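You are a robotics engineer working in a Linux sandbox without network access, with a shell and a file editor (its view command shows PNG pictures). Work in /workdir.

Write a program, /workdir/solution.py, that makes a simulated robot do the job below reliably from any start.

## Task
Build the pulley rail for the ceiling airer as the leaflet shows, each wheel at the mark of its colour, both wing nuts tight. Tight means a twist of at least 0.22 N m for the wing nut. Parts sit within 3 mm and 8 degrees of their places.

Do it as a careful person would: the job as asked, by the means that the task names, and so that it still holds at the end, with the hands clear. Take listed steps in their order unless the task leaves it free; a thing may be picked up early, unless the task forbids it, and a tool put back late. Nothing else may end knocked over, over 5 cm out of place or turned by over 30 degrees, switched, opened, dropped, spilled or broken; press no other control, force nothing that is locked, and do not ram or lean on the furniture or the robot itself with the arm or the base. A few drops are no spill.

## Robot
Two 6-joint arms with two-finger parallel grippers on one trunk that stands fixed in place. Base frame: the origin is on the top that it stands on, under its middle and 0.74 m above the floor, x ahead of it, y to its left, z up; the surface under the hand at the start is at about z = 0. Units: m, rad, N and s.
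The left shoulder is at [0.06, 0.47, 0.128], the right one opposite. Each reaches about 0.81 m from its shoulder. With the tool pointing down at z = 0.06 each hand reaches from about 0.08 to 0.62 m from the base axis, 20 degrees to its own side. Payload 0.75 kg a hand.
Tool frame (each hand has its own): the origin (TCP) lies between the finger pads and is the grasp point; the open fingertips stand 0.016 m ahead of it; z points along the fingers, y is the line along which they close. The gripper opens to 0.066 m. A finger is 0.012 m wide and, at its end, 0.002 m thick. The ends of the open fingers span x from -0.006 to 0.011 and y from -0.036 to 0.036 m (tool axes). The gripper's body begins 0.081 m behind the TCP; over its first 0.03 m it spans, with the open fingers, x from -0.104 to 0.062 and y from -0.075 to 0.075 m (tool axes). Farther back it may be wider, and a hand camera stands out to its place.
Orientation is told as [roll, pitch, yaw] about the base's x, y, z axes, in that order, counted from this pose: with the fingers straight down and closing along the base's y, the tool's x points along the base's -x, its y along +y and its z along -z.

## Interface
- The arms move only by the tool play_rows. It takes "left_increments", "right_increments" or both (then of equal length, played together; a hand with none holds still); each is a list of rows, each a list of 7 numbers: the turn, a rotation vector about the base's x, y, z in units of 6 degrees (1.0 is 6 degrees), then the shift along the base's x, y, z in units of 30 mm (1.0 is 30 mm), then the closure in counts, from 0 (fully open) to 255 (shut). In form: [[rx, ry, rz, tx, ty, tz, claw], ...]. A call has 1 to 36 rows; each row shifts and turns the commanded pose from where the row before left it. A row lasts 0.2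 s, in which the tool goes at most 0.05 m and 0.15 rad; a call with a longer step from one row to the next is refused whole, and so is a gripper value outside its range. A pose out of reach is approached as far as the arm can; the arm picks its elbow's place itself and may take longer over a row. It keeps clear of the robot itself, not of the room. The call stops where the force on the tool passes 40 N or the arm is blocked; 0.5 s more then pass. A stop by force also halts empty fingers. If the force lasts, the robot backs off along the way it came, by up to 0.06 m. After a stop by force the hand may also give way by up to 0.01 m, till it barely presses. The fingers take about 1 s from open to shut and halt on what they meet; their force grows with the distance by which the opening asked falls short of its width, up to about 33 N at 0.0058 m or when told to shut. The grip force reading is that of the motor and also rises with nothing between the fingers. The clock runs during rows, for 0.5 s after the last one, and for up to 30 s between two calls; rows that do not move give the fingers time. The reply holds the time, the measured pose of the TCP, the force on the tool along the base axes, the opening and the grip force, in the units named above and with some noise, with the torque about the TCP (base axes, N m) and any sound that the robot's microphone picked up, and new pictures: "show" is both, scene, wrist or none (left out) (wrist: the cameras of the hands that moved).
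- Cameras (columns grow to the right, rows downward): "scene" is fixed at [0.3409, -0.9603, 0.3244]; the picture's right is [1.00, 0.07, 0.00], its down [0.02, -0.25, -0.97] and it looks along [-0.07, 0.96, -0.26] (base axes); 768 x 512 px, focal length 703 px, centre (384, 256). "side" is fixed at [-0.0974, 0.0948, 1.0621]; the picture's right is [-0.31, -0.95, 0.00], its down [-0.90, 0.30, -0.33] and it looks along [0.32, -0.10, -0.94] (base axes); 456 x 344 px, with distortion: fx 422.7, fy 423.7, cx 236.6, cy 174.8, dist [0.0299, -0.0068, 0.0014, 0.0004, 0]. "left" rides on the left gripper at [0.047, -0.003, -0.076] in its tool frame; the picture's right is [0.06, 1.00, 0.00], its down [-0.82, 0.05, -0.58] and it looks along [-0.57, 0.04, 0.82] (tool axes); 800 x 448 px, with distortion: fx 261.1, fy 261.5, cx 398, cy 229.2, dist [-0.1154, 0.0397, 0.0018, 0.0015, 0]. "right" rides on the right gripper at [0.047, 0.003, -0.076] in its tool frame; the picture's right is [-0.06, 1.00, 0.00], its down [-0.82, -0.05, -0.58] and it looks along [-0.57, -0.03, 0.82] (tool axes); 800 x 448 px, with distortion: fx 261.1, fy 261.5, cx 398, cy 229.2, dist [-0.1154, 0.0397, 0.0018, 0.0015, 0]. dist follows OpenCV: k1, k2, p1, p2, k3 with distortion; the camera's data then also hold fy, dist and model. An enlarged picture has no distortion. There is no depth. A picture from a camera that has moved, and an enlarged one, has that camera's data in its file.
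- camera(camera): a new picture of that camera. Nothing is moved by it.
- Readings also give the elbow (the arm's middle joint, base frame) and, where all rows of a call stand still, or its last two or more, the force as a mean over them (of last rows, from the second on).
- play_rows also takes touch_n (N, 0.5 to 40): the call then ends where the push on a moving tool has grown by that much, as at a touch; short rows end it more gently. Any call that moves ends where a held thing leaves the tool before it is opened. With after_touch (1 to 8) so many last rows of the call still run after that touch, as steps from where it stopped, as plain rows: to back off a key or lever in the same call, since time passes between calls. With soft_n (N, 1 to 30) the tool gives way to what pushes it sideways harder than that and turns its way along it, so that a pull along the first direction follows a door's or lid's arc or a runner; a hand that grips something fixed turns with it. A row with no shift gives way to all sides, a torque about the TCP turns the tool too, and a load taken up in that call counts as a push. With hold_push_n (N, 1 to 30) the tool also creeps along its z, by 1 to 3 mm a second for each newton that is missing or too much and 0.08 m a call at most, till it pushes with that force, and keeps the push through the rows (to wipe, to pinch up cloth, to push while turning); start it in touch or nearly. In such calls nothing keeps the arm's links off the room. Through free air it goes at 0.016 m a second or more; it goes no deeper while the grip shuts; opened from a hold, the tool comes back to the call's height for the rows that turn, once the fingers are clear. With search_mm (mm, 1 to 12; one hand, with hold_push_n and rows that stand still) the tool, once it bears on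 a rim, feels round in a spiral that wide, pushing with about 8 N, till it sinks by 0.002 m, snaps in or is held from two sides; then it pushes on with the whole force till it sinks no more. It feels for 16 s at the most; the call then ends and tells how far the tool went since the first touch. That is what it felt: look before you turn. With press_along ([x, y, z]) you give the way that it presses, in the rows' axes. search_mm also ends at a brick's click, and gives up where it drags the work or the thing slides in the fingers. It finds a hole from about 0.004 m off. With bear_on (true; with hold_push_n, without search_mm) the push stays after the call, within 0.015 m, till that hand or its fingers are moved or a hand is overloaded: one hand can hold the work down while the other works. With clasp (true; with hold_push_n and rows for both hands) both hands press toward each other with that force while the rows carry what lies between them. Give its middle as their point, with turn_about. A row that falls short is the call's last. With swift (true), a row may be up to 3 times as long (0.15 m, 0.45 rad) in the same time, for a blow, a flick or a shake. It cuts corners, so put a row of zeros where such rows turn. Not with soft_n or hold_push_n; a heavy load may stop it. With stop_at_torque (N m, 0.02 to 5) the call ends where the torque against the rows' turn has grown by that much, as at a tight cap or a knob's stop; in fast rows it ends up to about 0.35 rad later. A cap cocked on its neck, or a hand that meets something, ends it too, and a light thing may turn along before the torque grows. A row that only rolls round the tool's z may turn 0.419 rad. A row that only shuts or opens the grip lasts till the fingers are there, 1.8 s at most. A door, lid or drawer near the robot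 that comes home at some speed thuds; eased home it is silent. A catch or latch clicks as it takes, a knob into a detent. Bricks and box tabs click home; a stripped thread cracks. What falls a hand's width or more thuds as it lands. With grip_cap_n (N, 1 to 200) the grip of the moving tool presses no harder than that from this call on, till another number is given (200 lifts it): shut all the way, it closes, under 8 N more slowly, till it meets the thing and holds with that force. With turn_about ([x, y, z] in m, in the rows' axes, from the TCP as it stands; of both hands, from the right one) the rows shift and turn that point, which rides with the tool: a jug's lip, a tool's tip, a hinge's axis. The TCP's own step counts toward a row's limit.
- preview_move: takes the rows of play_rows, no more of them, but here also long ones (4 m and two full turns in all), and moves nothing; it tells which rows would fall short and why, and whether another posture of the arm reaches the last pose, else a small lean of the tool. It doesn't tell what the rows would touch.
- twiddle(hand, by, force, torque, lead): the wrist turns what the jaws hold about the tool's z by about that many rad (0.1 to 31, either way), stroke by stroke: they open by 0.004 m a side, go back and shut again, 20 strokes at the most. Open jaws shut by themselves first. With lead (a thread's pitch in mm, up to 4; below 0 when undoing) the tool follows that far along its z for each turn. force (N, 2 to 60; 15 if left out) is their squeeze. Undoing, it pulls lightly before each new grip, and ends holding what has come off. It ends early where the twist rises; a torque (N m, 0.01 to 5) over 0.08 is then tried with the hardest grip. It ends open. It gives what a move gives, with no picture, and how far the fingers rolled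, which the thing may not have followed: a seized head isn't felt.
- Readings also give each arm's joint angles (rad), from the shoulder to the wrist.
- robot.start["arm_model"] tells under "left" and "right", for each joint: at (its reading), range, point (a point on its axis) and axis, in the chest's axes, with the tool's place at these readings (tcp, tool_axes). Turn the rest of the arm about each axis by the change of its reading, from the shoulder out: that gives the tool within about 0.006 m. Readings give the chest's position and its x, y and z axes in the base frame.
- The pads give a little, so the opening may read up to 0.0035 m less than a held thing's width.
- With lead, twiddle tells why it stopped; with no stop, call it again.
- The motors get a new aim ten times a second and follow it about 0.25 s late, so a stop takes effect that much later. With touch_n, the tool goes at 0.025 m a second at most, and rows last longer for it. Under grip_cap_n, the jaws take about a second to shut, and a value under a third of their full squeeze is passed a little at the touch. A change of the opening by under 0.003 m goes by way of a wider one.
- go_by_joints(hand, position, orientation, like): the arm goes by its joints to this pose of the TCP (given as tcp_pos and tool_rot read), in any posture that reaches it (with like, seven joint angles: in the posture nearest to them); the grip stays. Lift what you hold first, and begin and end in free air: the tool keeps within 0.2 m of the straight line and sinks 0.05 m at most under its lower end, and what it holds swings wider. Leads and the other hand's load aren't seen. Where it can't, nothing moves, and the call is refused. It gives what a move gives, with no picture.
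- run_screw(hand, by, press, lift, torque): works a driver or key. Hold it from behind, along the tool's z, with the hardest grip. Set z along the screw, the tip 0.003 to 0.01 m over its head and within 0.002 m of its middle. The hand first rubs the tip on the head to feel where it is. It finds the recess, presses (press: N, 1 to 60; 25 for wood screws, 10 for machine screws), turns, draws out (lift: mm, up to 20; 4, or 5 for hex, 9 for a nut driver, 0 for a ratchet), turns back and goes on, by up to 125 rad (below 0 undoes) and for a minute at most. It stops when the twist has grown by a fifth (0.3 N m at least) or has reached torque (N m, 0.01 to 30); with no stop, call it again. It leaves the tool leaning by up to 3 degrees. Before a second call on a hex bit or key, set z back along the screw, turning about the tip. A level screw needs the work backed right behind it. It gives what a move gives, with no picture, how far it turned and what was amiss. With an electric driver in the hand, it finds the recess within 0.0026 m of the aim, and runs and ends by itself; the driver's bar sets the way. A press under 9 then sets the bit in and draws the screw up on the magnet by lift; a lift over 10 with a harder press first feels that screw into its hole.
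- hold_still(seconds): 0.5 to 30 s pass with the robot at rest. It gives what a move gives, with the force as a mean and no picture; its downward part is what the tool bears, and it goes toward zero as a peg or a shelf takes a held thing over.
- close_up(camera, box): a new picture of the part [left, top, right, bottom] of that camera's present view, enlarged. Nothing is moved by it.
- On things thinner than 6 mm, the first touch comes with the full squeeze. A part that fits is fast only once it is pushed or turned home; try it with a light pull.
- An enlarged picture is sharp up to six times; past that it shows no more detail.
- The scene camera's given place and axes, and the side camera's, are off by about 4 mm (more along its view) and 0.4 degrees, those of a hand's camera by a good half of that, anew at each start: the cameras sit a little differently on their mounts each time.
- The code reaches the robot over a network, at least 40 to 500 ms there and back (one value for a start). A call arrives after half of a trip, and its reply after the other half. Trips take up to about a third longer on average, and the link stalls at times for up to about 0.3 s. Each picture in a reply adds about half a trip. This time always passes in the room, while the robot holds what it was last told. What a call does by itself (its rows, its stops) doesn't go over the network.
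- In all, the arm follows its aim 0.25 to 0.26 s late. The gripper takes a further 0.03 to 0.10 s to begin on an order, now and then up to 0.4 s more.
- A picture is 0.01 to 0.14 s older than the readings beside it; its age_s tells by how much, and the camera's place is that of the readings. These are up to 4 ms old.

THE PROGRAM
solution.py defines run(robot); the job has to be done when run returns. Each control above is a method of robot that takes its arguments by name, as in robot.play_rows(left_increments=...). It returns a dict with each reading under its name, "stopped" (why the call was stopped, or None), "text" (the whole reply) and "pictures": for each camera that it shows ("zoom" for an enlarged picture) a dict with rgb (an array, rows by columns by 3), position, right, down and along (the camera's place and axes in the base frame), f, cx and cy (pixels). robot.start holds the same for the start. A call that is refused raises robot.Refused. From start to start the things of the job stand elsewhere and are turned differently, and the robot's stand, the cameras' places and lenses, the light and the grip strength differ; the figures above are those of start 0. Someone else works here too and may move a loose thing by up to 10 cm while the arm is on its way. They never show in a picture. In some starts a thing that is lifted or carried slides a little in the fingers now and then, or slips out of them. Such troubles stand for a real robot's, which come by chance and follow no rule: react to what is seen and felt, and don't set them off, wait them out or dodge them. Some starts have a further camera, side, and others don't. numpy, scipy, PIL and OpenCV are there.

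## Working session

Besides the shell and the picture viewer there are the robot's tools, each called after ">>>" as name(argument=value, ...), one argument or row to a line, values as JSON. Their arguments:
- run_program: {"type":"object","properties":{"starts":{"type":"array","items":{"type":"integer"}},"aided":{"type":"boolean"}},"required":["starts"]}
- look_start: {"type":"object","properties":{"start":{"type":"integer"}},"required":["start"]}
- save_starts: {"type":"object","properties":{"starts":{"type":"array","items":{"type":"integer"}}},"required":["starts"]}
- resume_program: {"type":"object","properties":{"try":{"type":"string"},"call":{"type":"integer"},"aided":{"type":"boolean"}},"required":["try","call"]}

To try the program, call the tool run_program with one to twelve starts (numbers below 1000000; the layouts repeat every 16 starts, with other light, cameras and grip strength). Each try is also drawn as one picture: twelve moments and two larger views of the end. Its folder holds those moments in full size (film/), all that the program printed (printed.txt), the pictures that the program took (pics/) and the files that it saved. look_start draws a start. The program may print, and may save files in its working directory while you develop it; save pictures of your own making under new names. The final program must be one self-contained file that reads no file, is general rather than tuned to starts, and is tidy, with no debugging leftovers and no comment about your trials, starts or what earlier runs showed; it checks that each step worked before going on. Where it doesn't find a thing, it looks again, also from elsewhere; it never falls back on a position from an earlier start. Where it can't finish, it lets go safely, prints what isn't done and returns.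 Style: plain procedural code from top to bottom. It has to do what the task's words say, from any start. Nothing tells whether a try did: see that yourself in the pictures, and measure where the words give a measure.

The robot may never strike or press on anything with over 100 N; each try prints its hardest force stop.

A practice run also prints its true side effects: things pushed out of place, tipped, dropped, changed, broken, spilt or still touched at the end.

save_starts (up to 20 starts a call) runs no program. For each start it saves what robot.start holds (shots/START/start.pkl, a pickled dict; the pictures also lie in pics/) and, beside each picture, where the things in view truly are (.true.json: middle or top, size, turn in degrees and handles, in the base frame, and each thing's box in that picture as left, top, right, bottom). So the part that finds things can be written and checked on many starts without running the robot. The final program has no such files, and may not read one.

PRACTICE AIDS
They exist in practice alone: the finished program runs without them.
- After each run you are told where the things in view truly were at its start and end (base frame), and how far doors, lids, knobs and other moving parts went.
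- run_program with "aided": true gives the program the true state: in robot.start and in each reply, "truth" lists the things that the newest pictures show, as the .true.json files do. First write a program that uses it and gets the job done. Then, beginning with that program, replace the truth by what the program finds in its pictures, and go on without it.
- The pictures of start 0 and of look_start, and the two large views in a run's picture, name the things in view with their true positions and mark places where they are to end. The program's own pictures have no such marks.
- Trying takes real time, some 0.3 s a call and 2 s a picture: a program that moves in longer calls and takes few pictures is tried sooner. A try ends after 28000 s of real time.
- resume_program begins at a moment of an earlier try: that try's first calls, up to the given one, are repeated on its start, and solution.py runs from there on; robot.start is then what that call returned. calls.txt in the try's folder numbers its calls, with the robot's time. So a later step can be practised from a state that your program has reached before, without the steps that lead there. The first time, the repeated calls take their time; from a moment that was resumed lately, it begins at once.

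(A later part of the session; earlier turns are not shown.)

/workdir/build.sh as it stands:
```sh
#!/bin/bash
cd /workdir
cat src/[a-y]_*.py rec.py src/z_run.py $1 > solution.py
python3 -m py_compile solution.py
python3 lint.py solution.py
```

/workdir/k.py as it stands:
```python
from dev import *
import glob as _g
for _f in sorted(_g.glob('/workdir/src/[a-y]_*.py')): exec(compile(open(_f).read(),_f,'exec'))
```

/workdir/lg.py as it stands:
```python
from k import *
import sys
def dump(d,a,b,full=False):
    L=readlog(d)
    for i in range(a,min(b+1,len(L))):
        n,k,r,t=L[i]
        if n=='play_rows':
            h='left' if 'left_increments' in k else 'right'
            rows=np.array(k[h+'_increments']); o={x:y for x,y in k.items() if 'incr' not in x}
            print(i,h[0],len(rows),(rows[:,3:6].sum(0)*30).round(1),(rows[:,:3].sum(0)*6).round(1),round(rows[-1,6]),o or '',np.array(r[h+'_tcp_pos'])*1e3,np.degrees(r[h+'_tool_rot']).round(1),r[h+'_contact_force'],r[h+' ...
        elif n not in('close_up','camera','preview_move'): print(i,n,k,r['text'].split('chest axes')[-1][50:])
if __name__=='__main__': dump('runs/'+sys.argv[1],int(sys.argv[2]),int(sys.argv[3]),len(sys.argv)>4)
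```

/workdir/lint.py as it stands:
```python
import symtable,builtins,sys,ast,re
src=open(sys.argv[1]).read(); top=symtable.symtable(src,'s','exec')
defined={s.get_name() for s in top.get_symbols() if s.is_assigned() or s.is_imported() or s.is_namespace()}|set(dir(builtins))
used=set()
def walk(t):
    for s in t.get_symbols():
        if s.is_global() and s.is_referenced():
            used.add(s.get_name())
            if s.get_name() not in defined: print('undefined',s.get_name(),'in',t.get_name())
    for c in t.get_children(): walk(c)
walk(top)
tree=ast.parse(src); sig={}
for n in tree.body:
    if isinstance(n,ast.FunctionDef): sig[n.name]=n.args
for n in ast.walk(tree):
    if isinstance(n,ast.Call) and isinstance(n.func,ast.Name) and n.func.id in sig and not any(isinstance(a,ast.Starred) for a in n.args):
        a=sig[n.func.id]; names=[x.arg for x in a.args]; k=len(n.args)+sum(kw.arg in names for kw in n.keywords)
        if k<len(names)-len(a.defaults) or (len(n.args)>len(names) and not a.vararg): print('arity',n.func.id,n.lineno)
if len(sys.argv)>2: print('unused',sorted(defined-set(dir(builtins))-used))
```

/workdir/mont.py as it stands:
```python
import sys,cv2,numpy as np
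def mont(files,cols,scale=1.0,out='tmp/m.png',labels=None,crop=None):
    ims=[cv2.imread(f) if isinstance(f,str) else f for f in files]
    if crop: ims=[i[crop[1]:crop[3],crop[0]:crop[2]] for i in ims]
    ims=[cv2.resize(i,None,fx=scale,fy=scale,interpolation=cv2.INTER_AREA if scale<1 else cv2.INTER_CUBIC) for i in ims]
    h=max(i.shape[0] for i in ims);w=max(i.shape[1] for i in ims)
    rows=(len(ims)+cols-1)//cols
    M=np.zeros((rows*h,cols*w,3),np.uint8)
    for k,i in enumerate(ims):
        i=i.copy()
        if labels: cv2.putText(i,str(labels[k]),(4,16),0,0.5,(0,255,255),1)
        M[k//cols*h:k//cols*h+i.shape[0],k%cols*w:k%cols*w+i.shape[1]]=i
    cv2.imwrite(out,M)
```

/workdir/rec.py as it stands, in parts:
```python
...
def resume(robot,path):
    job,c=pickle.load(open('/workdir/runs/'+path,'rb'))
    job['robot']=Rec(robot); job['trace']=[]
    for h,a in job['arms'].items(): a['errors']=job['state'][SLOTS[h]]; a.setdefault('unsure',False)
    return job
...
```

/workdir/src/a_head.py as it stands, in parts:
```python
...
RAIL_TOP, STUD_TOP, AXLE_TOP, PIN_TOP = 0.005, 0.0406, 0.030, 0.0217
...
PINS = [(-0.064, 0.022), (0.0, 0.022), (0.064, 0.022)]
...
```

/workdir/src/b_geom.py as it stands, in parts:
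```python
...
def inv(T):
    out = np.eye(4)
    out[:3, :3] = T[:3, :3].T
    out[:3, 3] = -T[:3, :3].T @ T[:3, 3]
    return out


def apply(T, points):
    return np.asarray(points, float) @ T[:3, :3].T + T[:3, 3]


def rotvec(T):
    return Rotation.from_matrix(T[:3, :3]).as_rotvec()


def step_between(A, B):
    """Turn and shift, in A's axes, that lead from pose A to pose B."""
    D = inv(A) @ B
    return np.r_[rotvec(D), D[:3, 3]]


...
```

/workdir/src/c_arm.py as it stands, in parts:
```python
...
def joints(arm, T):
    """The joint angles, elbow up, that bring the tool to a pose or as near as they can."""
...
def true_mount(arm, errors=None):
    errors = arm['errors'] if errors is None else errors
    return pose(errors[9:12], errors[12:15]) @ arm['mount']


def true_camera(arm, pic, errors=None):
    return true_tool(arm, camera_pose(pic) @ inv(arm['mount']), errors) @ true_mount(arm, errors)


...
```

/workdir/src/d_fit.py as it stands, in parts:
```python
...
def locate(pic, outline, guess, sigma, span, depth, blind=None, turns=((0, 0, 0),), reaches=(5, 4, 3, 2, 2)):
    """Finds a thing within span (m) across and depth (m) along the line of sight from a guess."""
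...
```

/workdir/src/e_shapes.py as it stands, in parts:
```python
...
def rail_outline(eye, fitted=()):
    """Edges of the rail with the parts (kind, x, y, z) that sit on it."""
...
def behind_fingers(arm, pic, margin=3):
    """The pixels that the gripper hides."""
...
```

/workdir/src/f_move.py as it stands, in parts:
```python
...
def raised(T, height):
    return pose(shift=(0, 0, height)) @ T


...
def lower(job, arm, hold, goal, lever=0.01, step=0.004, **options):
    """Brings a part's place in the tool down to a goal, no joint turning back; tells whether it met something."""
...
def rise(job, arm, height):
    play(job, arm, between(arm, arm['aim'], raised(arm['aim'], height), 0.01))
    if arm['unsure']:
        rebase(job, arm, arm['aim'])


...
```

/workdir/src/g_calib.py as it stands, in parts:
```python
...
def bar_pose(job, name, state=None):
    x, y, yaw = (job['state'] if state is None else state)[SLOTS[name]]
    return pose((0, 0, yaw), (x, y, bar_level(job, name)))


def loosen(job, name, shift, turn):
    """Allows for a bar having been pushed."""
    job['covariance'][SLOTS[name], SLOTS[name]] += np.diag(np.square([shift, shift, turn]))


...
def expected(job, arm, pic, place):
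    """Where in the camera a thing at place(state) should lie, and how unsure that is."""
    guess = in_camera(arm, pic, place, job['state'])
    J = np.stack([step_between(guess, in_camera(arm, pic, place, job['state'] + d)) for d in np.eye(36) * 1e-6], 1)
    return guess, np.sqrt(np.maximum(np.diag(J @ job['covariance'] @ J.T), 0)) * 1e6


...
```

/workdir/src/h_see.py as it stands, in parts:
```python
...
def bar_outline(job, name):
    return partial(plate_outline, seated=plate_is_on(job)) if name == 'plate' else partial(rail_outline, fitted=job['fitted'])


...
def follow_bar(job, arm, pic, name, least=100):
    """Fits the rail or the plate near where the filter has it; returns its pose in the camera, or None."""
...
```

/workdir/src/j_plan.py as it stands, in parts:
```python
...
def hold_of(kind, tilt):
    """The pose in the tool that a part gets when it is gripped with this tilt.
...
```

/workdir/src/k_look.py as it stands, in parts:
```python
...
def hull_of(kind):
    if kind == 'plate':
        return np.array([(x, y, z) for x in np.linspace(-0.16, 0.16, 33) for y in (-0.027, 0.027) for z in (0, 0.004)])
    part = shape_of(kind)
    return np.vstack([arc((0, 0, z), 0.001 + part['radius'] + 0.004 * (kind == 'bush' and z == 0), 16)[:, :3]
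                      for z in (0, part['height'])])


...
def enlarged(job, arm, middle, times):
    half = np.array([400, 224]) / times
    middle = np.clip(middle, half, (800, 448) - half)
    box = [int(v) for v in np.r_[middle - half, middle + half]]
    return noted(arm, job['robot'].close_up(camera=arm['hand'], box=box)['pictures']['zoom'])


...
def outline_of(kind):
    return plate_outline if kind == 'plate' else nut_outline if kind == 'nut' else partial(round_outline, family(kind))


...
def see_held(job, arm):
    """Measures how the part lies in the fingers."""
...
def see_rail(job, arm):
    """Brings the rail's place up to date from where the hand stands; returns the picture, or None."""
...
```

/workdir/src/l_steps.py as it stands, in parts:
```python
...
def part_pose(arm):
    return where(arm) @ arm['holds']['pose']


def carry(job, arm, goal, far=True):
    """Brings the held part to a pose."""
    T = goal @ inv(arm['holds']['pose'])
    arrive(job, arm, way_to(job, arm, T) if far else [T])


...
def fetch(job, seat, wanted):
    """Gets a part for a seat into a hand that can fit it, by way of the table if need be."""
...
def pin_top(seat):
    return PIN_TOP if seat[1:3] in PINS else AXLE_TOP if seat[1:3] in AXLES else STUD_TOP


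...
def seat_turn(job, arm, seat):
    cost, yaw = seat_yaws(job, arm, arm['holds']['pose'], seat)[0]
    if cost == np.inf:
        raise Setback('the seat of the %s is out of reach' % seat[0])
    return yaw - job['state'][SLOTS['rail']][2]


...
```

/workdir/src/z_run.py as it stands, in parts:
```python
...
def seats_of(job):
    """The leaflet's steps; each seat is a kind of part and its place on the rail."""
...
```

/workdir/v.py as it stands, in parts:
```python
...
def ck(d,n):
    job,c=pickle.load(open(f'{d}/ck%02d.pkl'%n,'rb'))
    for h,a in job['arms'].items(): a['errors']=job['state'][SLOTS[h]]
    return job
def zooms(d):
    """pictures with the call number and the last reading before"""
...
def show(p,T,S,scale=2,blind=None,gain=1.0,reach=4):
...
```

```bash
cd /workdir && cut -c1-900 runs/026_start12/trace.txt | sed -n '1,60p'
```

```text
    (r,np.True_,((0.79),[(0.85),(0.45)])) (r,True,((0.87),1)) (p,np.True_,((0.51),[(0.85)])) (r,True,((0.84),3)) (p,True,((0.85),1)) (r,True,((0.9),2)) (p,False,None) (r,True,((0.88),0)) (p,True,((0.93),0)) (r,True,((0.9),1)) (p,True,((0.82),0)) (r,True,((0.83),1)) (p,True,((0.84),0)) (r,True,((0.87),0)) (p,True,((0.82),1)) (r,False,None) (p,False,None) (r,True,((0.83),0)) (p,False,None) (r,False,None) (p,True,((0.84),1)) (r,False,None) (p,True,((0.85),1)) (r,True,((0.78),1)) (p,False,None)
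[19] calibrated [-0.3 -0.1  0.6  4.2 -0.1 -0. ]
    (r,True,((0.81),[(0.9),(0.43)])) (r,True,((0.9),0)) (p,True,((0.91),0)) (r,True,((0.86),1)) (p,True,((0.9),0)) (r,True,((0.94),1)) (p,False,None) (r,True,((0.91),0)) (p,True,((0.92),0)) (r,True,((0.93),0)) (p,True,((0.91),0)) (r,True,((0.91),0)) (p,True,((0.88),0)) (r,True,((0.92),0)) (p,True,((0.9),0)) (r,False,None) (p,False,None) (r,True,((0.87),0)) (p,False,None) (r,False,None) (p,True,((0.92),1)) (r,False,None) (p,True,((0.93),1)) (r,True,((0.83),0)) (p,False,None)
[37] calibrated [ 0.7 -0.1  0.6 -1.9 -0.1  2.9]
    (([-0. , 1.5 , 2.55,-2.14]),{red: (0.07233733053859501),yellow: (1.446441332248135),green: (2.464465081052801),blue: (-2.1341125882868646)})
[37] ('red', 'yellow', 'green', 'blue') [('roller', 0.61), ('yellow', 0.75), ('spacer', 0.48), ('blue', 0.78), ('bush', 0.34), ('roller', 0.57), ('washer', 0.45), ('washer', 0.5), ('roller', 0.54), ('bush', 0.25), ('green', 0.67), ('red', 0.69), ('spacer', 0.65), ('bush', 0.58), ('nut', 0.4), ('nut', 0.5), ('bush', 0.5), ('washer', 0.09), ('roller', 0.1), ('plate', 1.0)]
    
[37] step 0
    
[38] spacer [ 0.117 -0.271] right 0.33 30 0.8 
    (see,(0.9),([0. ,0.4,0.3]),([0.6,0.2])) 0.5/8/0.3 1.1/4/0.3 1.0/2/0.2 (at,([ 0.5, 0.5,-0.2])) (gap,0.019) (turn,166) (rail,((0.89),1)) (held,(0.86),([-0.3, 0.5, 0. ,-0.9,-0. , 0.4])) 0.8/7/0.2 1.0/4/0.2 0.6/-2/0.3 | 0.9/9/0.2 0.5/3/0.1 (z,([ 0.1,-0.4,30.4]),([ 0.1, 0.1,-0. ])) (Z,([-0.1,-0.4, 0.4]),([-0. , 0.3,-0.1])) (rail,((0.89),1)) (see,(0.8),([-0. ,-0.2, 0.3]),([0.1,0. ]))
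[61] step 1
    
[62] spacer [ 0.303 -0.373] right 0 15 0.0 
    (see,(0.82),([ 0.1,-0.2,-0.5]),([0.5,0.1])) 0.3/7/0.2 0.6/4/0.2 (at,([ 0.4, 0.7,-1.1])) (gap,0.0187) (turn,136) (rail,((0.93),0)) (held,(0.84),([ 0.1, 0.5,-0. ,-0.2,-0. ,-0.2])) 0.7/6/0.2 0.4/4/0.3 (Z,([ 0.1, 0.9,34.2]),([-0. ,-0.4, 0.1])) (z,([ 0.1, 0.8,34.1]),([-0. ,-0.4, 0.1])) (rail,((0.93),0)) (held,(0.83),([-0.1,-0. ,-0. , 0. ,-0. ,-0. ])) 0.6/7/0.1 0.7/4/0.5 0.6/2/0.4 0.6/1/0.3 (z,([-0.6,-0.2,30. ]),([-0.2,-0.3,-0.1])) (Z,([ 0.2, 0.6,-0.2]),([-0.2,-0.4, 0.1])) (rail,((0.85),1)) (see,(0.88),([0.1,0.4,0. ]),([ 0.2,-0.1]))
[91] step 2
    
[93] roller [0.235 0.034] left 0 285 0.01 
    (see,(0.88),([0.3,1. ,0.4]),([-0.2, 0.3])) 1.1/7/0.2 0.2/3/0.2 (at,([1.2,0.9,0.4])) (gap,0.0124) (turn,16) (rail,((0.95),0)) (held,(0.84),([-0. ,-0.1,-0. ,-1.8,-0.2, 0.2])) 0.8/5/0.1 1.0/4/0.1 1.1/4/0.6 0.4/2/0.6 (Z,([-0.1, 0.1,16.9]),([-0.3, 0.5, 0. ])) (z,([ 0. ,-0.4,16.7]),([-0.5, 0.5, 0.1])) (rail,((0.93),0)) (held,(0.8),([-0.3, 1.6,-0. ,-0.4,-0.1,-0. ])) 0.5/4/1.5 | 1.6/8/0.1 0.1/4/0.6 (Z,([ 0.1, 1.1,16.9]),([-0. , 0.5,-0.3])) (z,([-0.5, 1.1,15.5]),([-0. , 0.7,-0.2])) (rail,((0.92),0)) (held,(0.8),([ 0., 0.,-0.,-0., 0., 0.])) 1.6/7/0.3 1.1/2/0.3 1.5/1/0.8 0.8/-1/0.7 | 0.2/6/0.3 0.3/5/0.1 (Z,([ 0.4, 1.1,17.1]),([-0. , 0.1,-0.1])) (z,([-0.3, 1.2,16.4]),([-0.1, 0.4, 0. ])) (rail,((0.94),0)) (held,(0.8),([ 0.,-0.,-0., 0.,-0., 0.])) 1.8/10/0.2 0.1/3/0.2 (Z,([ 0. , 0.2,17.1]),([-0.1, 0.1,-0.3])) (z,([-0.1, 0.2,16.9]),([-0.3, 0.1,-0.4])) (rail,((0.92),0)) (held,(0.81),([ 0. , 0.1, 0. ,
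[163] Setback: the roller does not go on its pin
    (held,(0.77),([ 0. , 0.1,-0. , 0.1, 0. ,-0.2])) 0.9/8/0.2 0.7/4/0.1 (down,(0.1)) (r,True,((0.77),[(0.84),(0.47)])) (r,True,((0.88),0)) (p,np.True_,((0.84),[(0.84)])) (r,True,((0.83),0)) (p,True,((0.82),0)) (r,True,((0.84),1)) (p,True,((0.81),0)) (r,False,None) (p,False,None) (r,True,((0.84),0)) (p,False,None) (r,False,None) (p,True,((0.84),0)) (r,False,None) (p,False,None) (r,True,((0.79),0)) (p,False,None) (r,True,((0.79),[(0.9),(0.48)])) (r,True,((0.93),0)) (p,True,((0.92),0)) (r,True,((0.89),0)) (p,True,((0.87),0)) (r,True,((0.9),0)) (p,True,((0.89),0)) (r,True,((0.85),0)) (p,True,((0.89),0)) (r,True,((0.88),0)) (p,False,None) (r,False,None) (p,True,((0.92),1)) (r,False,None) (p,True,((0.94),1)) (r,True,((0.82),0)) (p,False,None)
[191] [('yellow', array([0.169, 0.147]), 0.75), ('roller', array([ 0.214, -0.281]), 0.61), ('blue', array([0.274, 0.271]), 0.77), ('washer', array([ 0.433, -0.316]), 0.51), ('bush', array([0.43 , 0.311]), 0.37), ('washer', array([ 0.436, -0.261]), 0.48), ('roller', array([ 0.353, -0.141]), 0.6), ('bush', array([0.178, 0.226]), 0.27), ('green', array([0.431, 0.193]), 0.67), ('roller', array([ 0.19 , -0.008]), 0.58), ('bush', array([0.465, 0.264]), 0.52), ('red', array([0.336, 0.17 ]), 0.72), ('nut', array([ 0.343, -0.303]), 0.47), ('nut', array([ 0.394, -0.421]), 0.49), ('bush', array([0.649, 0.143]), 0.56), ('plate', array([ 0.447, -0.043]), 1.0)]
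    
[193] roller [ 0.19  -0.008] left 0 285 0.01 
    (see,(0.03),([20.8,-6.5,13. ]),([ 0.1,-0. ]))
[195] Setback: the roller is not where it was
    (r,True,((0.77),[(0.84),(0.46)])) (r,True,((0.91),1)) (p,np.True_,((0.77),[(0.84)])) (r,True,((0.82),0)) (p,True,((0.83),0)) (r,True,((0.82),0)) (p,True,((0.8),0)) (r,False,None) (p,False,None) (r,True,((0.83),0)) (p,False,None) (r,False,None) (p,True,((0.85),0)) (r,False,None) (p,True,((0.85),0)) (r,True,((0.8),0)) (p,False,None) (r,True,((0.79),[(0.9),(0.47)])) (r,True,((0.93),0)) (p,True,((0.92),0)) (r,True,((0.9),0)) (p,True,((0.85),0)) (r,True,((0.89),0)) (p,True,((0.88),0)) (r,True,((0.82),0)) (p,True,((0.89),0)) (r,True,((0.86),0)) (p,False,None) (r,False,None) (p,True,((0.92),0)) (r,False,None) (p,True,((0.94),0)) (r,True,((0.83),0)) (p,False,None)
[216] [('roller', array([ 0.214, -0.281]), 0.64), ('yellow', array([0.169, 0.147]), 0.74), ('roller', array([0.176, 0.084]), 0.59), ('roller', array([ 0.352, -0.141]), 0.59), ('blue', array([0.274, 0.271]), 0.74), ('washer', array([ 0.436, -0.26 ]), 0.47), ('washer', array([ 0.433, -0.316]), 0.5), ('bush', array([0.429, 0.312]), 0.34), ('bush', array([0.177, 0.225]), 0.25), ('red', array([0.336, 0.169]), 0.7), ('green', array([0.43 , 0.193]), 0.61), ('bush', array([0.464, 0.264]), 0.57), ('nut', array([ 0.343, -0.303]), 0.49), ('nut', array([ 0.394, -0.42 ]), 0.6), ('bush', array([0.649, 0.143]), 0.54), ('plate', array([ 0.446, -0.043]), 1.0)]
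    
[218] roller [0.176 0.084] left 0 285 0.01 
    (see,(0.89),([0.5,0.6,0.4]),([-0.1, 0.2])) 1.0/7/0.2 0.5/4/0.2 (at,([ 1.5, 1.5,-0.4])) (gap,0.0122) (turn,16) (rail,((0.93),0)) (held,(0.79),([-0.1,-0.1, 0. ,-1.4,-0.3, 0.4])) 0.6/7/0.2 0.2/4/0.2 (Z,([-0.5, 1. ,16.2]),([ 0. , 0.2,-0.1])) (z,([-0.5, 0.8,16.1]),([ 0. , 0.2,-0.1])) (rail,((0.94),0)) (held,(0.82),([-0., 0.,-0., 0.,-0.,-0.])) 0.7/8/0.2 0.9/2/0.4 1.4/-1/0.6 | 0.4/8/0.3 0.2/2/0.2 (Z,([-1.3, 1.6,16.7]),([ 0.4, 0.3,-0.3])) (z,([-0.6, 0.5,16.5]),([ 0. , 0.2,-0.3])) (rail,((0.94),0)) (held,(0.84),([-0.,-0.,-0.,-0.,-0., 0.])) 1.3/6/0.3 1.5/2/0.3 1.6/1/0.3 0.5/0/0.7 (Z,([-0.1,-0.6,17.2]),([-0.5, 0.6, 0.1])) (z,([ 0.3,-0.2,17. ]),([-0.5, 0.4, 0.1])) (rail,((0.94),0)) (held,(0.85),([-0., 0.,-0.,-0.,-0., 0.])) 1.4/8/0.3 0.9/3/0.1 1.5/2/0.1 0.7/0/0.2 | 1.0/5/0.3 touched | 0.9/6/0.2 1.1/2/0.4 0.6/1/0.1 (Z,([ 0.7,-1.8,17.6]),([-0.1,-0.6, 0. ])) (z,([ 1.3,-2.5,17.8]),([-0.5,-0.7,-0. ]))
[313] Setback: the roller does not go on its pin
    (held,(0.77),([-0. , 0.1,-0. , 0. ,-0. ,-0.2])) 1.0/8/0.3 1.2/3/0.5 (down,(0.0)) (r,True,((0.76),[(0.84),(0.46)])) (r,True,((0.88),1)) (p,np.True_,((0.7),[(0.83)])) (r,True,((0.81),0)) (p,True,((0.83),0)) (r,True,((0.82),0)) (p,True,((0.81),0)) (r,False,None) (p,False,None) (r,True,((0.82),0)) (p,False,None) (r,False,None) (p,True,((0.85),0)) (r,False,None) (p,True,((0.86),0)) (r,True,((0.79),1)) (p,False,None) (r,True,((0.79),[(0.9),(0.49)])) (r,True,((0.9),0)) (p,True,((0.92),0)) (r,True,((0.92),0)) (p,True,((0.88),0)) (r,True,((0.9),0)) (p,True,((0.89),0)) (r,True,((0.85),0)) (p,False,None) (r,True,((0.85),0)) (p,False,None) (r,False,None) (p,True,((0.92),0)) (r,False,None) (p,True,((0.93),0)) (r,True,((0.84),0)) (p,False,None)
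[341] [('roller', array([ 0.214, -0.281]), 0.58), ('yellow', array([0.168, 0.147]), 0.63), ('nut', array([ 0.343, -0.303]), 0.45), ('roller', array([ 0.353, -0.14 ]), 0.54), ('blue', array([0.274, 0.271]), 0.72), ('washer', array([ 0.436, -0.26 ]), 0.45), ('red', array([0.336, 0.169]), 0.74), ('bush', array([0.429, 0.313]), 0.4), ('washer', array([ 0.433, -0.315]), 0.6), ('bush', array([0.177, 0.225]), 0.21), ('green', array([0.43 , 0.194]), 0.68), ('bush', array([0.464, 0.264]), 0.6), ('roller', array([ 0.19 , -0.007]), 0.51), ('nut', array([ 0.393, -0.42 ]), 0.61), ('bush', array([0.649, 0.145]), 0.55), ('plate', array([ 0.447, -0.043]), 1.0)]
    
[343] roller [ 0.19  -0.007] left 0 285 0.01 
    (see,(0.84),([ 0. ,-0.4, 0.7]),([-0.2, 0.4])) 1.2/7/0.2 0.4/4/0.2 (at,([ 0.8, 0. ,-0.6])) (gap,0.012) (turn,16) (rail,((0.92),0)) (held,(0.83),([-0. ,-0.2,-0. ,-1.7,-0.3, 0.4])) 1.0/6/0.3 0.8/4/0.1 1.1/0/0.2 1.1/0/0.1 | 0.3/8/0.1 0.3/2/0.1 (Z,([ 0.6,-0.7,17.7]),([-0.4, 0. ,-0.2])) (z,([ 0.9,-1.3,17.7]),([-0.6,-0.1,-0.2])) (rail,((0.92),0)) (held,(0.83),([-0.1, 0. , 0. ,-0. ,-0. , 0.1])) 1.8/6/0.2 1.1/3/0.3 1.2/1/0.5 0.3/-0/0.2 (Z,([-0.2, 0.9,17.3]),([0.1,0.4,0.1])) (z,([ 0.1,-0.1,17.3]),([-0.1, 0.4,-0. ])) (rail,((0.91),0)) (held,(0.83),([-0.1, 0. ,-0. , 0. ,-0. , 0. ])) 0.7/7/0.2 0.7/4/0.1 0.5/2/0.1 (Z,([-0.9, 3.4,18.1]),([ 0.6, 0.5,-0.4])) (Z,([ 0.8, 1.8,17. ]),([-0.1, 0.2,-0.2])) (rail,((0.93),0)) (held,(0.82),([-0., 0.,-0.,-0.,-0., 0.])) 0.6/7/0.2 0.5/3/0.4 (Z,([ 0.7, 1. ,17. ]),([0.2,0.1,0. ])) (z,([ 0.4, 0.9,16.7]),([0.2,0.2,0. ])) (rail,((0.91),0)) (held,(0.84),([-0., 0., 0., 
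[422] Setback: the roller does not go on its pin
    (held,(0.76),([-0. , 0.1, 0. , 0.1,-0. ,-0.2])) 1.0/6/0.6 2.4/3/0.5 (down,(-0.0)) (r,True,((0.76),[(0.84),(0.45)])) (r,True,((0.88),1)) (p,np.True_,((0.49),[(0.79)])) (r,True,((0.82),0)) (p,True,((0.84),0)) (r,True,((0.8),0)) (p,True,((0.81),0)) (r,False,None) (p,False,None) (r,True,((0.82),0)) (p,False,None) (r,False,None) (p,True,((0.85),0)) (r,False,None) (p,True,((0.86),0)) (r,True,((0.79),0)) (p,False,None) (r,True,((0.78),[(0.9),(0.49)])) (r,True,((0.91),0)) (p,True,((0.92),0)) (r,True,((0.91),0)) (p,True,((0.88),0)) (r,True,((0.89),0)) (p,True,((0.89),0)) (r,True,((0.82),0)) (p,False,None) (r,True,((0.86),0)) (p,False,None) (r,True,((0.97),0)) (p,True,((0.91),0)) (r,False,None) (p,True,((0.92),0)) (r,True,((0.82),0)) (p,False,None)
[450] [('nut', array([ 0.393, -0.42 ]), 0.42), ('roller', array([ 0.215, -0.282]), 0.64), ('nut', array([ 0.343, -0.303]), 0.46), ('yellow', array([0.169, 0.147]), 0.66), ('roller', array([ 0.353, -0.141]), 0.63), ('red', array([0.335, 0.17 ]), 0.7), ('washer', array([ 0.436, -0.26 ]), 0.48), ('blue', array([0.274, 0.271]), 0.75), ('bush', array([0.177, 0.225]), 0.27), ('washer', array([ 0.433, -0.315]), 0.65), ('bush', array([0.429, 0.313]), 0.45), ('green', array([0.43 , 0.194]), 0.69), ('bush', array([0.463, 0.265]), 0.6), ('roller', array([ 0.19 , -0.001]), 0.55), ('bush', array([0.649, 0.145]), 0.5), ('plate', array([ 0.446, -0.043]), 1.0)]
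    
[452] roller [ 0.19  -0.001] left 0 285 0.01 
    (see,(0.83),([-0.2,-2.3, 0.6]),([-0.2, 0.5])) 0.2/8/0.1 0.5/4/0.1 (at,([ 0.3, 0.3,-0.1])) (gap,0.0122) (turn,1) (rail,((0.93),0)) (held,(0.81),([ 0. ,-0.2, 0. ,-1.3,-0.3, 0.3])) 1.1/7/0.2 1.1/3/0.3 0.1/2/0.7 (Z,([ 0.7,-1.6,17.7]),([ 0.1,-0.6,-0.1])) (z,([ 1. ,-2.2,17.7]),([-0.4,-0.9,-0.2])) (rail,((0.93),0)) (held,(0.78),([-0.1, 0. , 0. , 0. ,-0. ,-0.1])) 2.2/8/0.3 0.4/1/0.1 (Z,([-0.2,-0.3,17.6]),([-0.1,-0.2, 0.3])) (z,([ 0.1,-0.2,17.5]),([-0.1,-0.2, 0.3])) (rail,((0.9),0)) (held,(0.82),([ 0., 0.,-0.,-0., 0., 0.])) 2.2/8/0.3 0.9/3/0.4 1.0/2/0.8 0.8/-0/0.9 | 1.6/8/0.3 1.2/3/0.3 touched | 0.7/7/0.1 1.1/4/0.3 0.9/-1/0.1 (Z,([-0.7, 0.4,16.7]),([ 0. ,-0.1,-0. ])) (z,([-0.4, 0.3,16.6]),([-0.1,-0.1, 0.1])) (rail,((0.91),0)) (held,(0.81),([-0.1, 0.1,-0. ,-0. ,-0. ,-0. ])) 0.8/7/0.2 touched | 1.8/4/0.6 1.1/2/0.5 0.6/0/0.3 (Z,([-0.4, 0.9,17.9]),([0.6,0.1,0. ])) (Z,([ 0.7,-1.3,17.8]),([-0.1,-0.
[542] Setback: the roller does not go on its pin
```

```bash
cd /workdir && cat v.py dev.py | cut -c1-260; python3 lg.py 026_start12 100 118 | cut -c1-200
```

```text
from k import *
def ck(d,n):
    job,c=pickle.load(open(f'{d}/ck%02d.pkl'%n,'rb'))
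    for h,a in job['arms'].items(): a['errors']=job['state'][SLOTS[h]]
    return job
def zooms(d):
    """pictures with the call number and the last reading before"""
    L=readlog(d); out=[]; last=None
    files={tuple(np.round(json.load(open(f))['position'],6))+(round(json.load(open(f))['f'],2),):f[:-5] for f in glob.glob(d+'/pics/*zoom.json')}
    fs=sorted(glob.glob(d+'/pics/*zoom.png'),key=lambda f:int(os.path.basename(f).split('_')[0])); k=max(len(fs)-sum(l[0]=='close_up' for l in L),0)
    for i,(n,a,r,t) in enumerate(L):
        if 'left_tcp_pos' in r: last=r
        if n=='close_up':
            p=load(fs[k]); k+=1
            p.update(r['pictures']['zoom']); p['hand']=a['camera']; p['call']=i; p['load']=None; p['last']=last
            if a['camera'] in('left','right'): p['gap']=last[a['camera']+'_finger_gap']
            out.append(p)
    return out
def show(p,T,S,scale=2,blind=None,gain=1.0,reach=4):
    im=cv2.resize((255*(p['rgb'][:,:,::-1]/255.)**(1/gain)).astype(np.uint8),None,fx=scale,fy=scale,interpolation=cv2.INTER_CUBIC)
    S,uv,n=in_picture(p,T,S,blind); off,st=nearest_edges(p,uv,n,reach)
    for q,nn,o,s in zip(uv,n,off,st):
        a=(q+.5)*scale-.5; b=a+nn*o*scale*5
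        cv2.line(im,tuple((a*16).astype(int)),tuple((b*16).astype(int)),(0,0,255) if s>0.12 else (255,0,0),1,cv2.LINE_AA,4)
        cv2.circle(im,tuple((a*16).astype(int)),20,(0,255,0),-1,cv2.LINE_AA,4)
    return im
import numpy as np, cv2, json, glob, pickle, os
from scipy.spatial.transform import Rotation as Rot
from scipy.optimize import least_squares
from mont import mont
np.set_printoptions(precision=3,suppress=True,linewidth=200)
R0=np.diag([-1.,1.,-1.])
def rotm(rpy): return Rot.from_euler('xyz',rpy).as_matrix()@R0
def load(f):
    f=f[:-4] if f.endswith('.png') else f
    p=json.load(open(f+'.json')); p['rgb']=cv2.imread(f+'.png')[:,:,::-1].copy(); return p
def campose(p):
    R=np.array([p['right'],p['down'],p['along']],float).T
    u,_,v=np.linalg.svd(R); T=np.eye(4); T[:3,:3]=u@v; T[:3,3]=p['position']; return T
def proj(p,P):
    x=P[...,0]/P[...,2]; y=P[...,1]/P[...,2]
    if 'dist' in p:
        k1,k2,p1,p2,k3=p['dist']; r=x*x+y*y; s=1+r*(k1+r*(k2+r*k3))
        x,y=x*s+2*p1*x*y+p2*(r+2*x*x), y*s+p1*(r+2*y*y)+2*p2*x*y
    return np.stack([p['f']*x+p['cx']-.5,p.get('fy',p['f'])*y+p['cy']-.5],-1)
def app(T,P): return P@T[:3,:3].T+T[:3,3]
def inv(T): return np.linalg.inv(T)
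def se3(r,t):
    T=np.eye(4); T[:3,:3]=Rot.from_rotvec(r).as_matrix(); T[:3,3]=t; return T
def topview(p,T,x0,x1,y0,y1,z,res):
    # T: object->camera
    xs=np.arange(x0,x1,res); ys=np.arange(y1,y0,-res)
    X,Y=np.meshgrid(xs,ys); P=app(T,np.stack([X,Y,np.full_like(X,z)],-1))
    uv=proj(p,P).astype(np.float32); uv[P[...,2]<0.01]=-1
    return cv2.remap(p['rgb'],uv[...,0],uv[...,1],cv2.INTER_LINEAR)
def readlog(d):
    L=[]
    with open(d+'/log.pkl','rb') as f:
        while True:
            try: L.append(pickle.load(f))
            except EOFError: return L
100 l 5 [ 0.  0. 40.] [-0. -0. -0.] 255  [234.1  34.6  46.8] [ -4.3   1.5 -71.9] [0.3, -0.3, -3.8] -0.06 12.4 
101 l 13 [ 76.6 -26.9   6.1] [-0.2  0.1 -1.2] 255  [310.5   2.7  67.6] [ -4.1  -0.7 -72.9] [-0.7, 1.7, 1.6] 0.02 12.3 
104 l 5 [  6.8  -1.4 -14. ] [-0.4 -0.2 -0. ] 255 {'touch_n': 8} [318.    1.5  51.5] [ -4.1  -1.1 -72.9] [1.3, -3.0, 1.8] 0.04 12.3 
105 l 4 [-0.7 -0.2 -1.3] [-0.1  0.2 -0. ] 255 {'touch_n': 8} [318.1   1.7  51. ] [ -4.1  -1.1 -72.9] [0.2, -1.8, 1.6] 0.06 12.3 
106 l 4 [-0.8 -0.3 -2.3] [-0.2  0.2  0. ] 255 {'touch_n': 8} [318.1   0.6  50.5] [ -4.6  -1.4 -72.9] [-1.2, 0.3, 1.7] 0.07 12.3 
107 l 4 [-0.6  0.8 -2.7] [0.1 0.1 0. ] 255 {'touch_n': 8} [317.7   1.1  48.6] [ -4.6  -1.4 -72.8] [1.1, -1.0, 2.2] 0.01 12.3 
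108 l 7 [-0.1  0.2 -8.9] [0.1 0.  0.1] 255 {'touch_n': 5} [317.3   1.5  46. ] [ -4.6  -1.4 -72.8] [-0.5, -1.1, 2.6] 0.04 12.3 in row 5 (
109 l 6 [ 0.2 -0.1 -6.2] [0.1 0.  0. ] 255 {'touch_n': 9} [317.5   1.1  45.8] [ -4.6  -1.5 -72.8] [0.5, -1.6, 9.3] -0.01 12.3 
110 l 3 [ 0.  0. 25.] [-0. -0. -0.] 255  [316.2   2.9  55. ] [ -4.9  -0.4 -73. ] [-1.8, 1.0, -3.3] 0.01 12.3 
111 go_by_joints {'hand': 'left', 'position': [0.31892245149014453, -0.00037959765796587337, 0.06470132943225367], 'orientation': [-0.07630062697923712, -0.03342413292808488, -1.2669571448382024]} 0]]
112 l 10 [-1.2 -1.7 11.3] [ 0.1 -0.4 -0. ] 255  [315.4  -2.   70.7] [ -4.   -1.3 -72.7] [0.7, -1.7, 1.4] 0.09 12.3 
115 l 6 [  2.    3.  -17.5] [-0.5 -0.2 -0.2] 255 {'touch_n': 8} [317.6   1.5  50.9] [ -4.1  -1.3 -72.6] [2.0, -1.9, 1.2] 0.04 12.3 
116 l 9 [-3.  -1.1  7.5] [-0.8 -0.5  0.4] 255  [313.1  -0.1  59.3] [ -3.7  -2.5 -72.5] [-0.2, -0.8, 2.5] 0.07 12.3 
117 l 4 [ 4.1  1.6 -5.5] [-0.2 -0.1 -0.2] 255 {'touch_n': 8} [318.8   1.9  54.6] [ -3.8  -2.7 -72.6] [-0.1, 0.1, 2.4] 0.05 12.3 
118 l 4 [-1.3 -0.4 -4.2] [-0.3  0.3 -0.1] 255 {'touch_n': 8} [317.4   1.5  51. ] [ -4.3  -2.9 -73. ] [-0.3, -0.8, 1.9] 0.05 12.3 
```

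```bash
cd /workdir && cat > t30.py <<'EOF'
from v import *
d='runs/026_start12'; job=ck(d,2); arm=job['arms']['left']; job['trace']=[]
Z={p['call']:p for p in zooms(d)}
print(sorted(Z)[:30]); print(arm['errors'].round(4), np.sqrt(np.diag(job['covariance']))[:15].round(4))
ims=[]
pr,ph=Z[102],Z[103]
hold=hold_of('roller',0)
seen,share,_=locate(ph,outline_of('roller'),inv(true_mount(arm))@hold,[0.03,0.15,0.1]+[0.005]*3,0.006,0.005,behind_fingers(arm,ph))
H=seen; print(share,(true_mount(arm)@seen)[:3,3]*1e3)
im2=show(ph,seen,outline_of('roller')(inv(seen)[:3,3]),1,behind_fingers(arm,ph))
pr['load']=apply(true_mount(arm)@H,hull_of('roller'))
loosen(job,'rail',0.002,0.008)
g0=expected(job,arm,pr,partial(bar_pose,job,'rail'))[0]
S=follow_bar(job,arm,pr,'rail',40); print(job['dbg'])
g=expected(job,arm,pr,partial(bar_pose,job,'rail'))[0]
print('fit vs filter',step_between(g,S)*([57.3]*3+[1e3]*3))
for P in PINS: print((true_camera(arm,pr)[:3,:3]@(apply(S,(*P,PIN_TOP))-apply(g,(*P,PIN_TOP))))*1e3)
im1=show(pr,g,rail_outline(inv(g)[:3,3],job['fitted']),2,behind_fingers(arm,pr))
cv2.imwrite('tmp/a.png',np.vstack([im1,np.hstack([im2,ph['rgb'][:,:,::-1]])]) if im1.shape[1]==2*im2.shape[1] else im1)
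EOF
python3 t30.py
```

```text
[5, 23, 40, 48, 49, 61, 64, 71, 72, 80, 81, 91, 95, 102, 103, 113, 114, 124, 125, 138, 139, 147, 148, 156, 157, 166, 195, 220, 227, 228]
[-0.024 -0.003  0.01   0.074 -0.001 -0.001  0.    -0.001 -0.002 -0.    -0.003 -0.002 -0.     0.    -0.003] [0.005 0.004 0.005 0.002 0.004 0.003 0.003 0.002 0.002 0.001 0.002 0.002 0.    0.    0.   ]
0.8390197561265971 [ 4.532 -0.159 20.296]
(np.float64(0.95), 0)
fit vs filter [ 0.043  0.001  0.003  0.028  0.025 -0.156]
[ 0.004 -0.027 -0.138]
[ 0.008 -0.028 -0.139]
[ 0.011 -0.028 -0.14 ]
```

View /workdir/tmp/a.png

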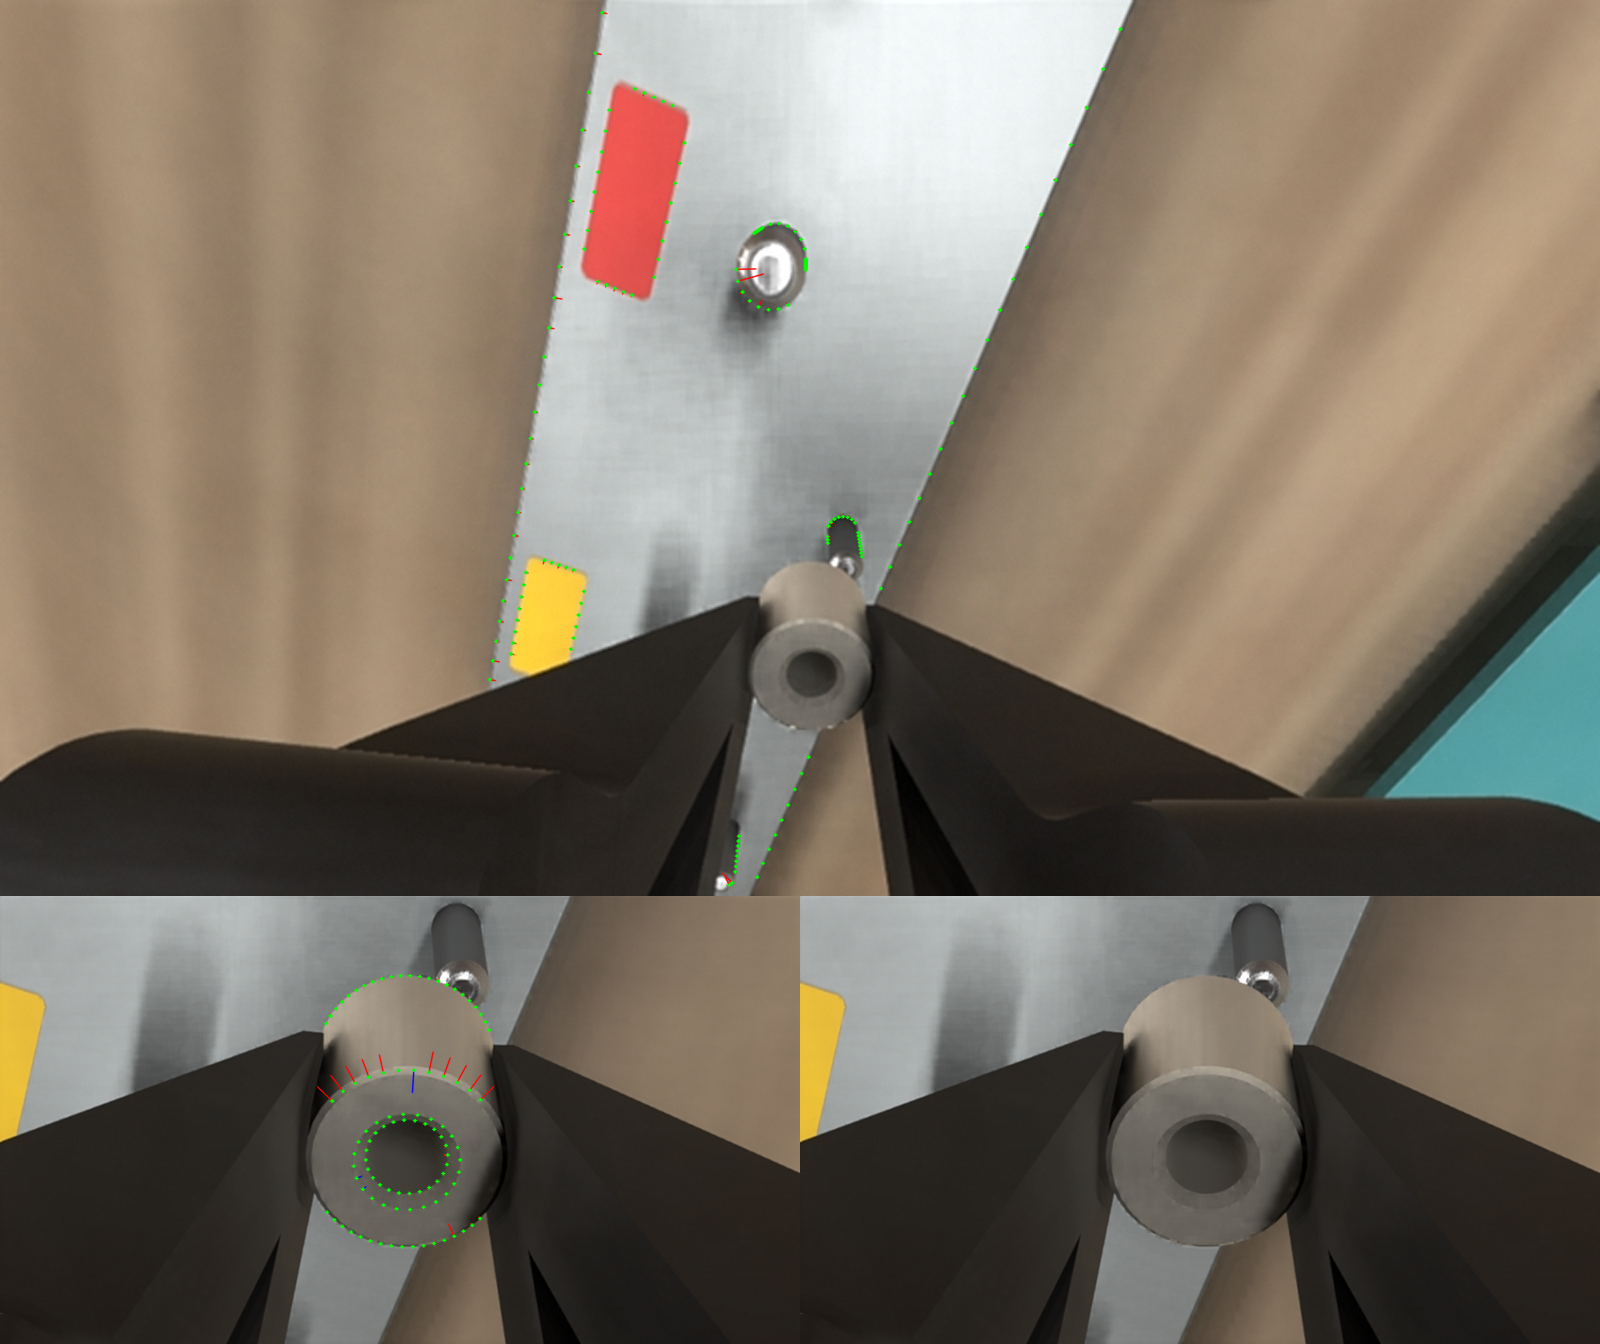

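```bash
cd /workdir && cat > x7.py <<'EOF'
def run(robot):
    job=resume(robot,'026_start12/ck02.pkl')
    seats=seats_of(job); seat=seats[2]
    arm=fetch(job,seat,3); turn=seat_turn(job,arm,seat)
    over=partial(seat_pose,job,seat,turn,pin_top(seat)+0.001)
    def probe(tag):
        pic=enlarged(job,arm,(398,135),1.8)
        guess=inv(true_camera(arm,pic))@bar_pose(job,'rail')
        seen,share,_=locate(pic,bar_outline(job,'rail'),guess,[0.02]*3+[0.005]*3,0.005,0.003,behind_fingers(arm,pic))
        C=true_camera(arm,pic); P=(*seat[1:3],PIN_TOP)
        print(tag,'%.2f'%share,((apply(C@seen,P)-apply(C@guess,P))*1e3).round(1),np.degrees(rotvec(C@seen@inv(C@guess))).round(2),((part_pose(arm)-over())[:3,3]*1e3).round(1),((joints(arm,arm['read'])-q0)*1e3).round(0))
    for rep in range(2):
        carry(job,arm,raised(over(),0.023),rep==0); see_rail(job,arm); see_held(job,arm); q0=joints(arm,arm['read']); print(arm['sides'])
        probe('look')
        for h in (0.014,0.007,0.0035,0.002,0.001):
            lower(job,arm,arm['holds']['pose'],raised(over(),h),touch_n=8); probe(h)
        lower(job,arm,arm['holds']['pose'],raised(over(),-0.006),step=0.0015,touch_n=5); probe('touch')
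        rise(job,arm,0.03); probe('up')
EOF
./build.sh x7.py
```

```text
(no output)
```

>>> resume_program(
  try="026_start12",
  call=91,
)

```text
start 12: the program ran to its end; ended at 248 s after 48 calls; force stops 0; side effects: airer roller1 is still touched; picture: runs/027_start12/film.png
truly, at the start (base frame, m): steel pulley rail middle [0.296, -0.057, 0.02], turned -91.0 degrees; white guide roller middle [0.216, -0.282, 0.009], turned 171.0 degrees; white guide roller middle [0.237, 0.034, 0.009], turned 107.0 degrees; white guide roller middle [0.353, -0.141, 0.009], turned -173.0 degrees; brass bush middle [0.655, 0.143, 0.009], turned 107.0 degrees; red pulley wheel middle [0.338, 0.169, 0.007], turned 161.0 degrees; brass bush middle [0.434, 0.311, 0.009], turned 27.0 degrees; yellow pulley wheel middle [0.171, 0.146, 0.007], turned -120.0 degrees; brass bush middle [0.18, 0.225, 0.009], turned -71.0 degrees; green pulley wheel middle [0.433, 0.193, 0.007], turned 166.0 degrees; brass bush middle [0.469, 0.263, 0.009], turned 68.0 degrees; blue pulley wheel middle [0.277, 0.27, 0.007], turned 94.0 degrees; teal cover plate middle [0.449, -0.044, 0.014], turned -93.0 degrees; black spacer middle [0.119, -0.271, 0.009], turned -58.0 degrees; orange fibre washer middle [0.436, -0.262, 0.016], turned -93.0 degrees; black spacer middle [0.305, -0.373, 0.009], turned 80.0 degrees
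truly, at the end (base frame, m): steel pulley rail middle [0.296, -0.057, 0.02], turned -91.0 degrees; white guide roller middle [0.216, -0.282, 0.009], turned 171.0 degrees; white guide roller middle [0.319, 0.004, 0.046], turned 130.0 degrees; white guide roller middle [0.353, -0.141, 0.009], turned -173.0 degrees; brass bush middle [0.655, 0.143, 0.009], turned 107.0 degrees; red pulley wheel middle [0.338, 0.169, 0.007], turned 161.0 degrees; brass bush middle [0.434, 0.311, 0.009], turned 27.0 degrees; yellow pulley wheel middle [0.171, 0.146, 0.007], turned -120.0 degrees; brass bush middle [0.18, 0.225, 0.009], turned -71.0 degrees; green pulley wheel middle [0.433, 0.193, 0.007], turned 166.0 degrees; brass bush middle [0.469, 0.263, 0.009], turned 68.0 degrees; blue pulley wheel middle [0.277, 0.27, 0.007], turned 94.0 degrees; teal cover plate middle [0.449, -0.044, 0.014], turned -93.0 degrees; black spacer middle [0.297, 0.088, 0.014], turned -13.0 degrees; orange fibre washer middle [0.436, -0.262, 0.016], turned -93.0 degrees; black spacer middle [0.291, -0.201, 0.014], turned 111.0 degrees
[ 1  1  1 -1 -1  1]
look 0.93 [ 0.1 -0.1 -0.1] [ 0.03 -0.05  0.  ] [-4.5  0.2 21.5] [0. 0. 0. 0. 0. 0.]
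0.014 0.93 [ 0.3 -0.1 -0.2] [-0.11  0.38  0.01] [-0.7  2.4 10.9] [ 9. 21. -1. -1. -6. 10.]
0.007 0.93 [-0.  -0.2  0.1] [ 0.01 -0.06  0.  ] [ 1.6 -1.8  9.1] [  9.  24.  -2.  -1. -29.  10.]
0.0035 0.94 [-0.1 -0.   0.2] [-0.11 -0.05  0.04] [ 0.  -0.2  3.6] [  9.  28.  10.  -5. -36.  20.]
0.002 0.94 [-0.  -0.2  0.1] [-0.07 -0.03  0.03] [ 0.4 -0.1  2.5] [ 10.  28.  14.  -5. -41.  21.]
0.001 0.93 [-0.  -0.2  0. ] [-0.07 -0.04  0.03] [ 0.  -0.3 -0.3] [ 10.  30.  20.  -7. -50.  22.]
touch 0.94 [-0.  -0.2  0.1] [-0.11 -0.03  0.04] [ 0.  -0.2 -0.6] [ 10.  30.  21.  -7. -52.  20.]
up 0.95 [-0.1 -0.3 -0.1] [-0.03 -0.1   0.01] [-0.6  2.1 17.8] [ 10.  23. -28.  -4.  26.  14.]
[ 1  1  1 -1 -1  1]
look 0.92 [ 0.1 -0.  -0. ] [ 0.05 -0.07  0.  ] [-3.7 -2.8 23.6] [0. 0. 0. 0. 0. 0.]
0.014 0.93 [ 0.1  0.3 -0. ] [ 0.04 -0.11  0.  ] [ 0.9 -0.7 14.7] [ 10.   3.  24.  -2. -33.  13.]
0.007 0.94 [0.1 0.4 0.1] [-0.05 -0.06  0.02] [0.1 0.  4.7] [ 10.   7.  52.  -3. -66.  24.]
0.0035 0.93 [0.2 0.2 0. ] [-0.09  0.04 -0.  ] [-0.5  2.2  3. ] [ 11.   6.  59.  -3. -65.  26.]
0.002 0.95 [-0.   0.3  0.3] [-0.08 -0.06  0.01] [0.5 0.  0.8] [ 11.  11.  58.  -4. -77.  25.]
0.001 0.94 [-0.   0.4  0.2] [-0.07 -0.04  0.02] [0.1 0.2 0.7] [ 11.  11.  58.  -5. -76.  25.]
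touch 0.94 [0.1 0.  0.1] [-0.09 -0.11  0.01] [-0.7  1.9 -0.1] [ 11.  14.  55.  -4. -65.  25.]
up 0.93 [-0.1  0.1  0. ] [ 0.   -0.04  0.05] [ 0.8 -0.8 15.1] [ 11.  11.   8.  -5. -17.  23.]
```

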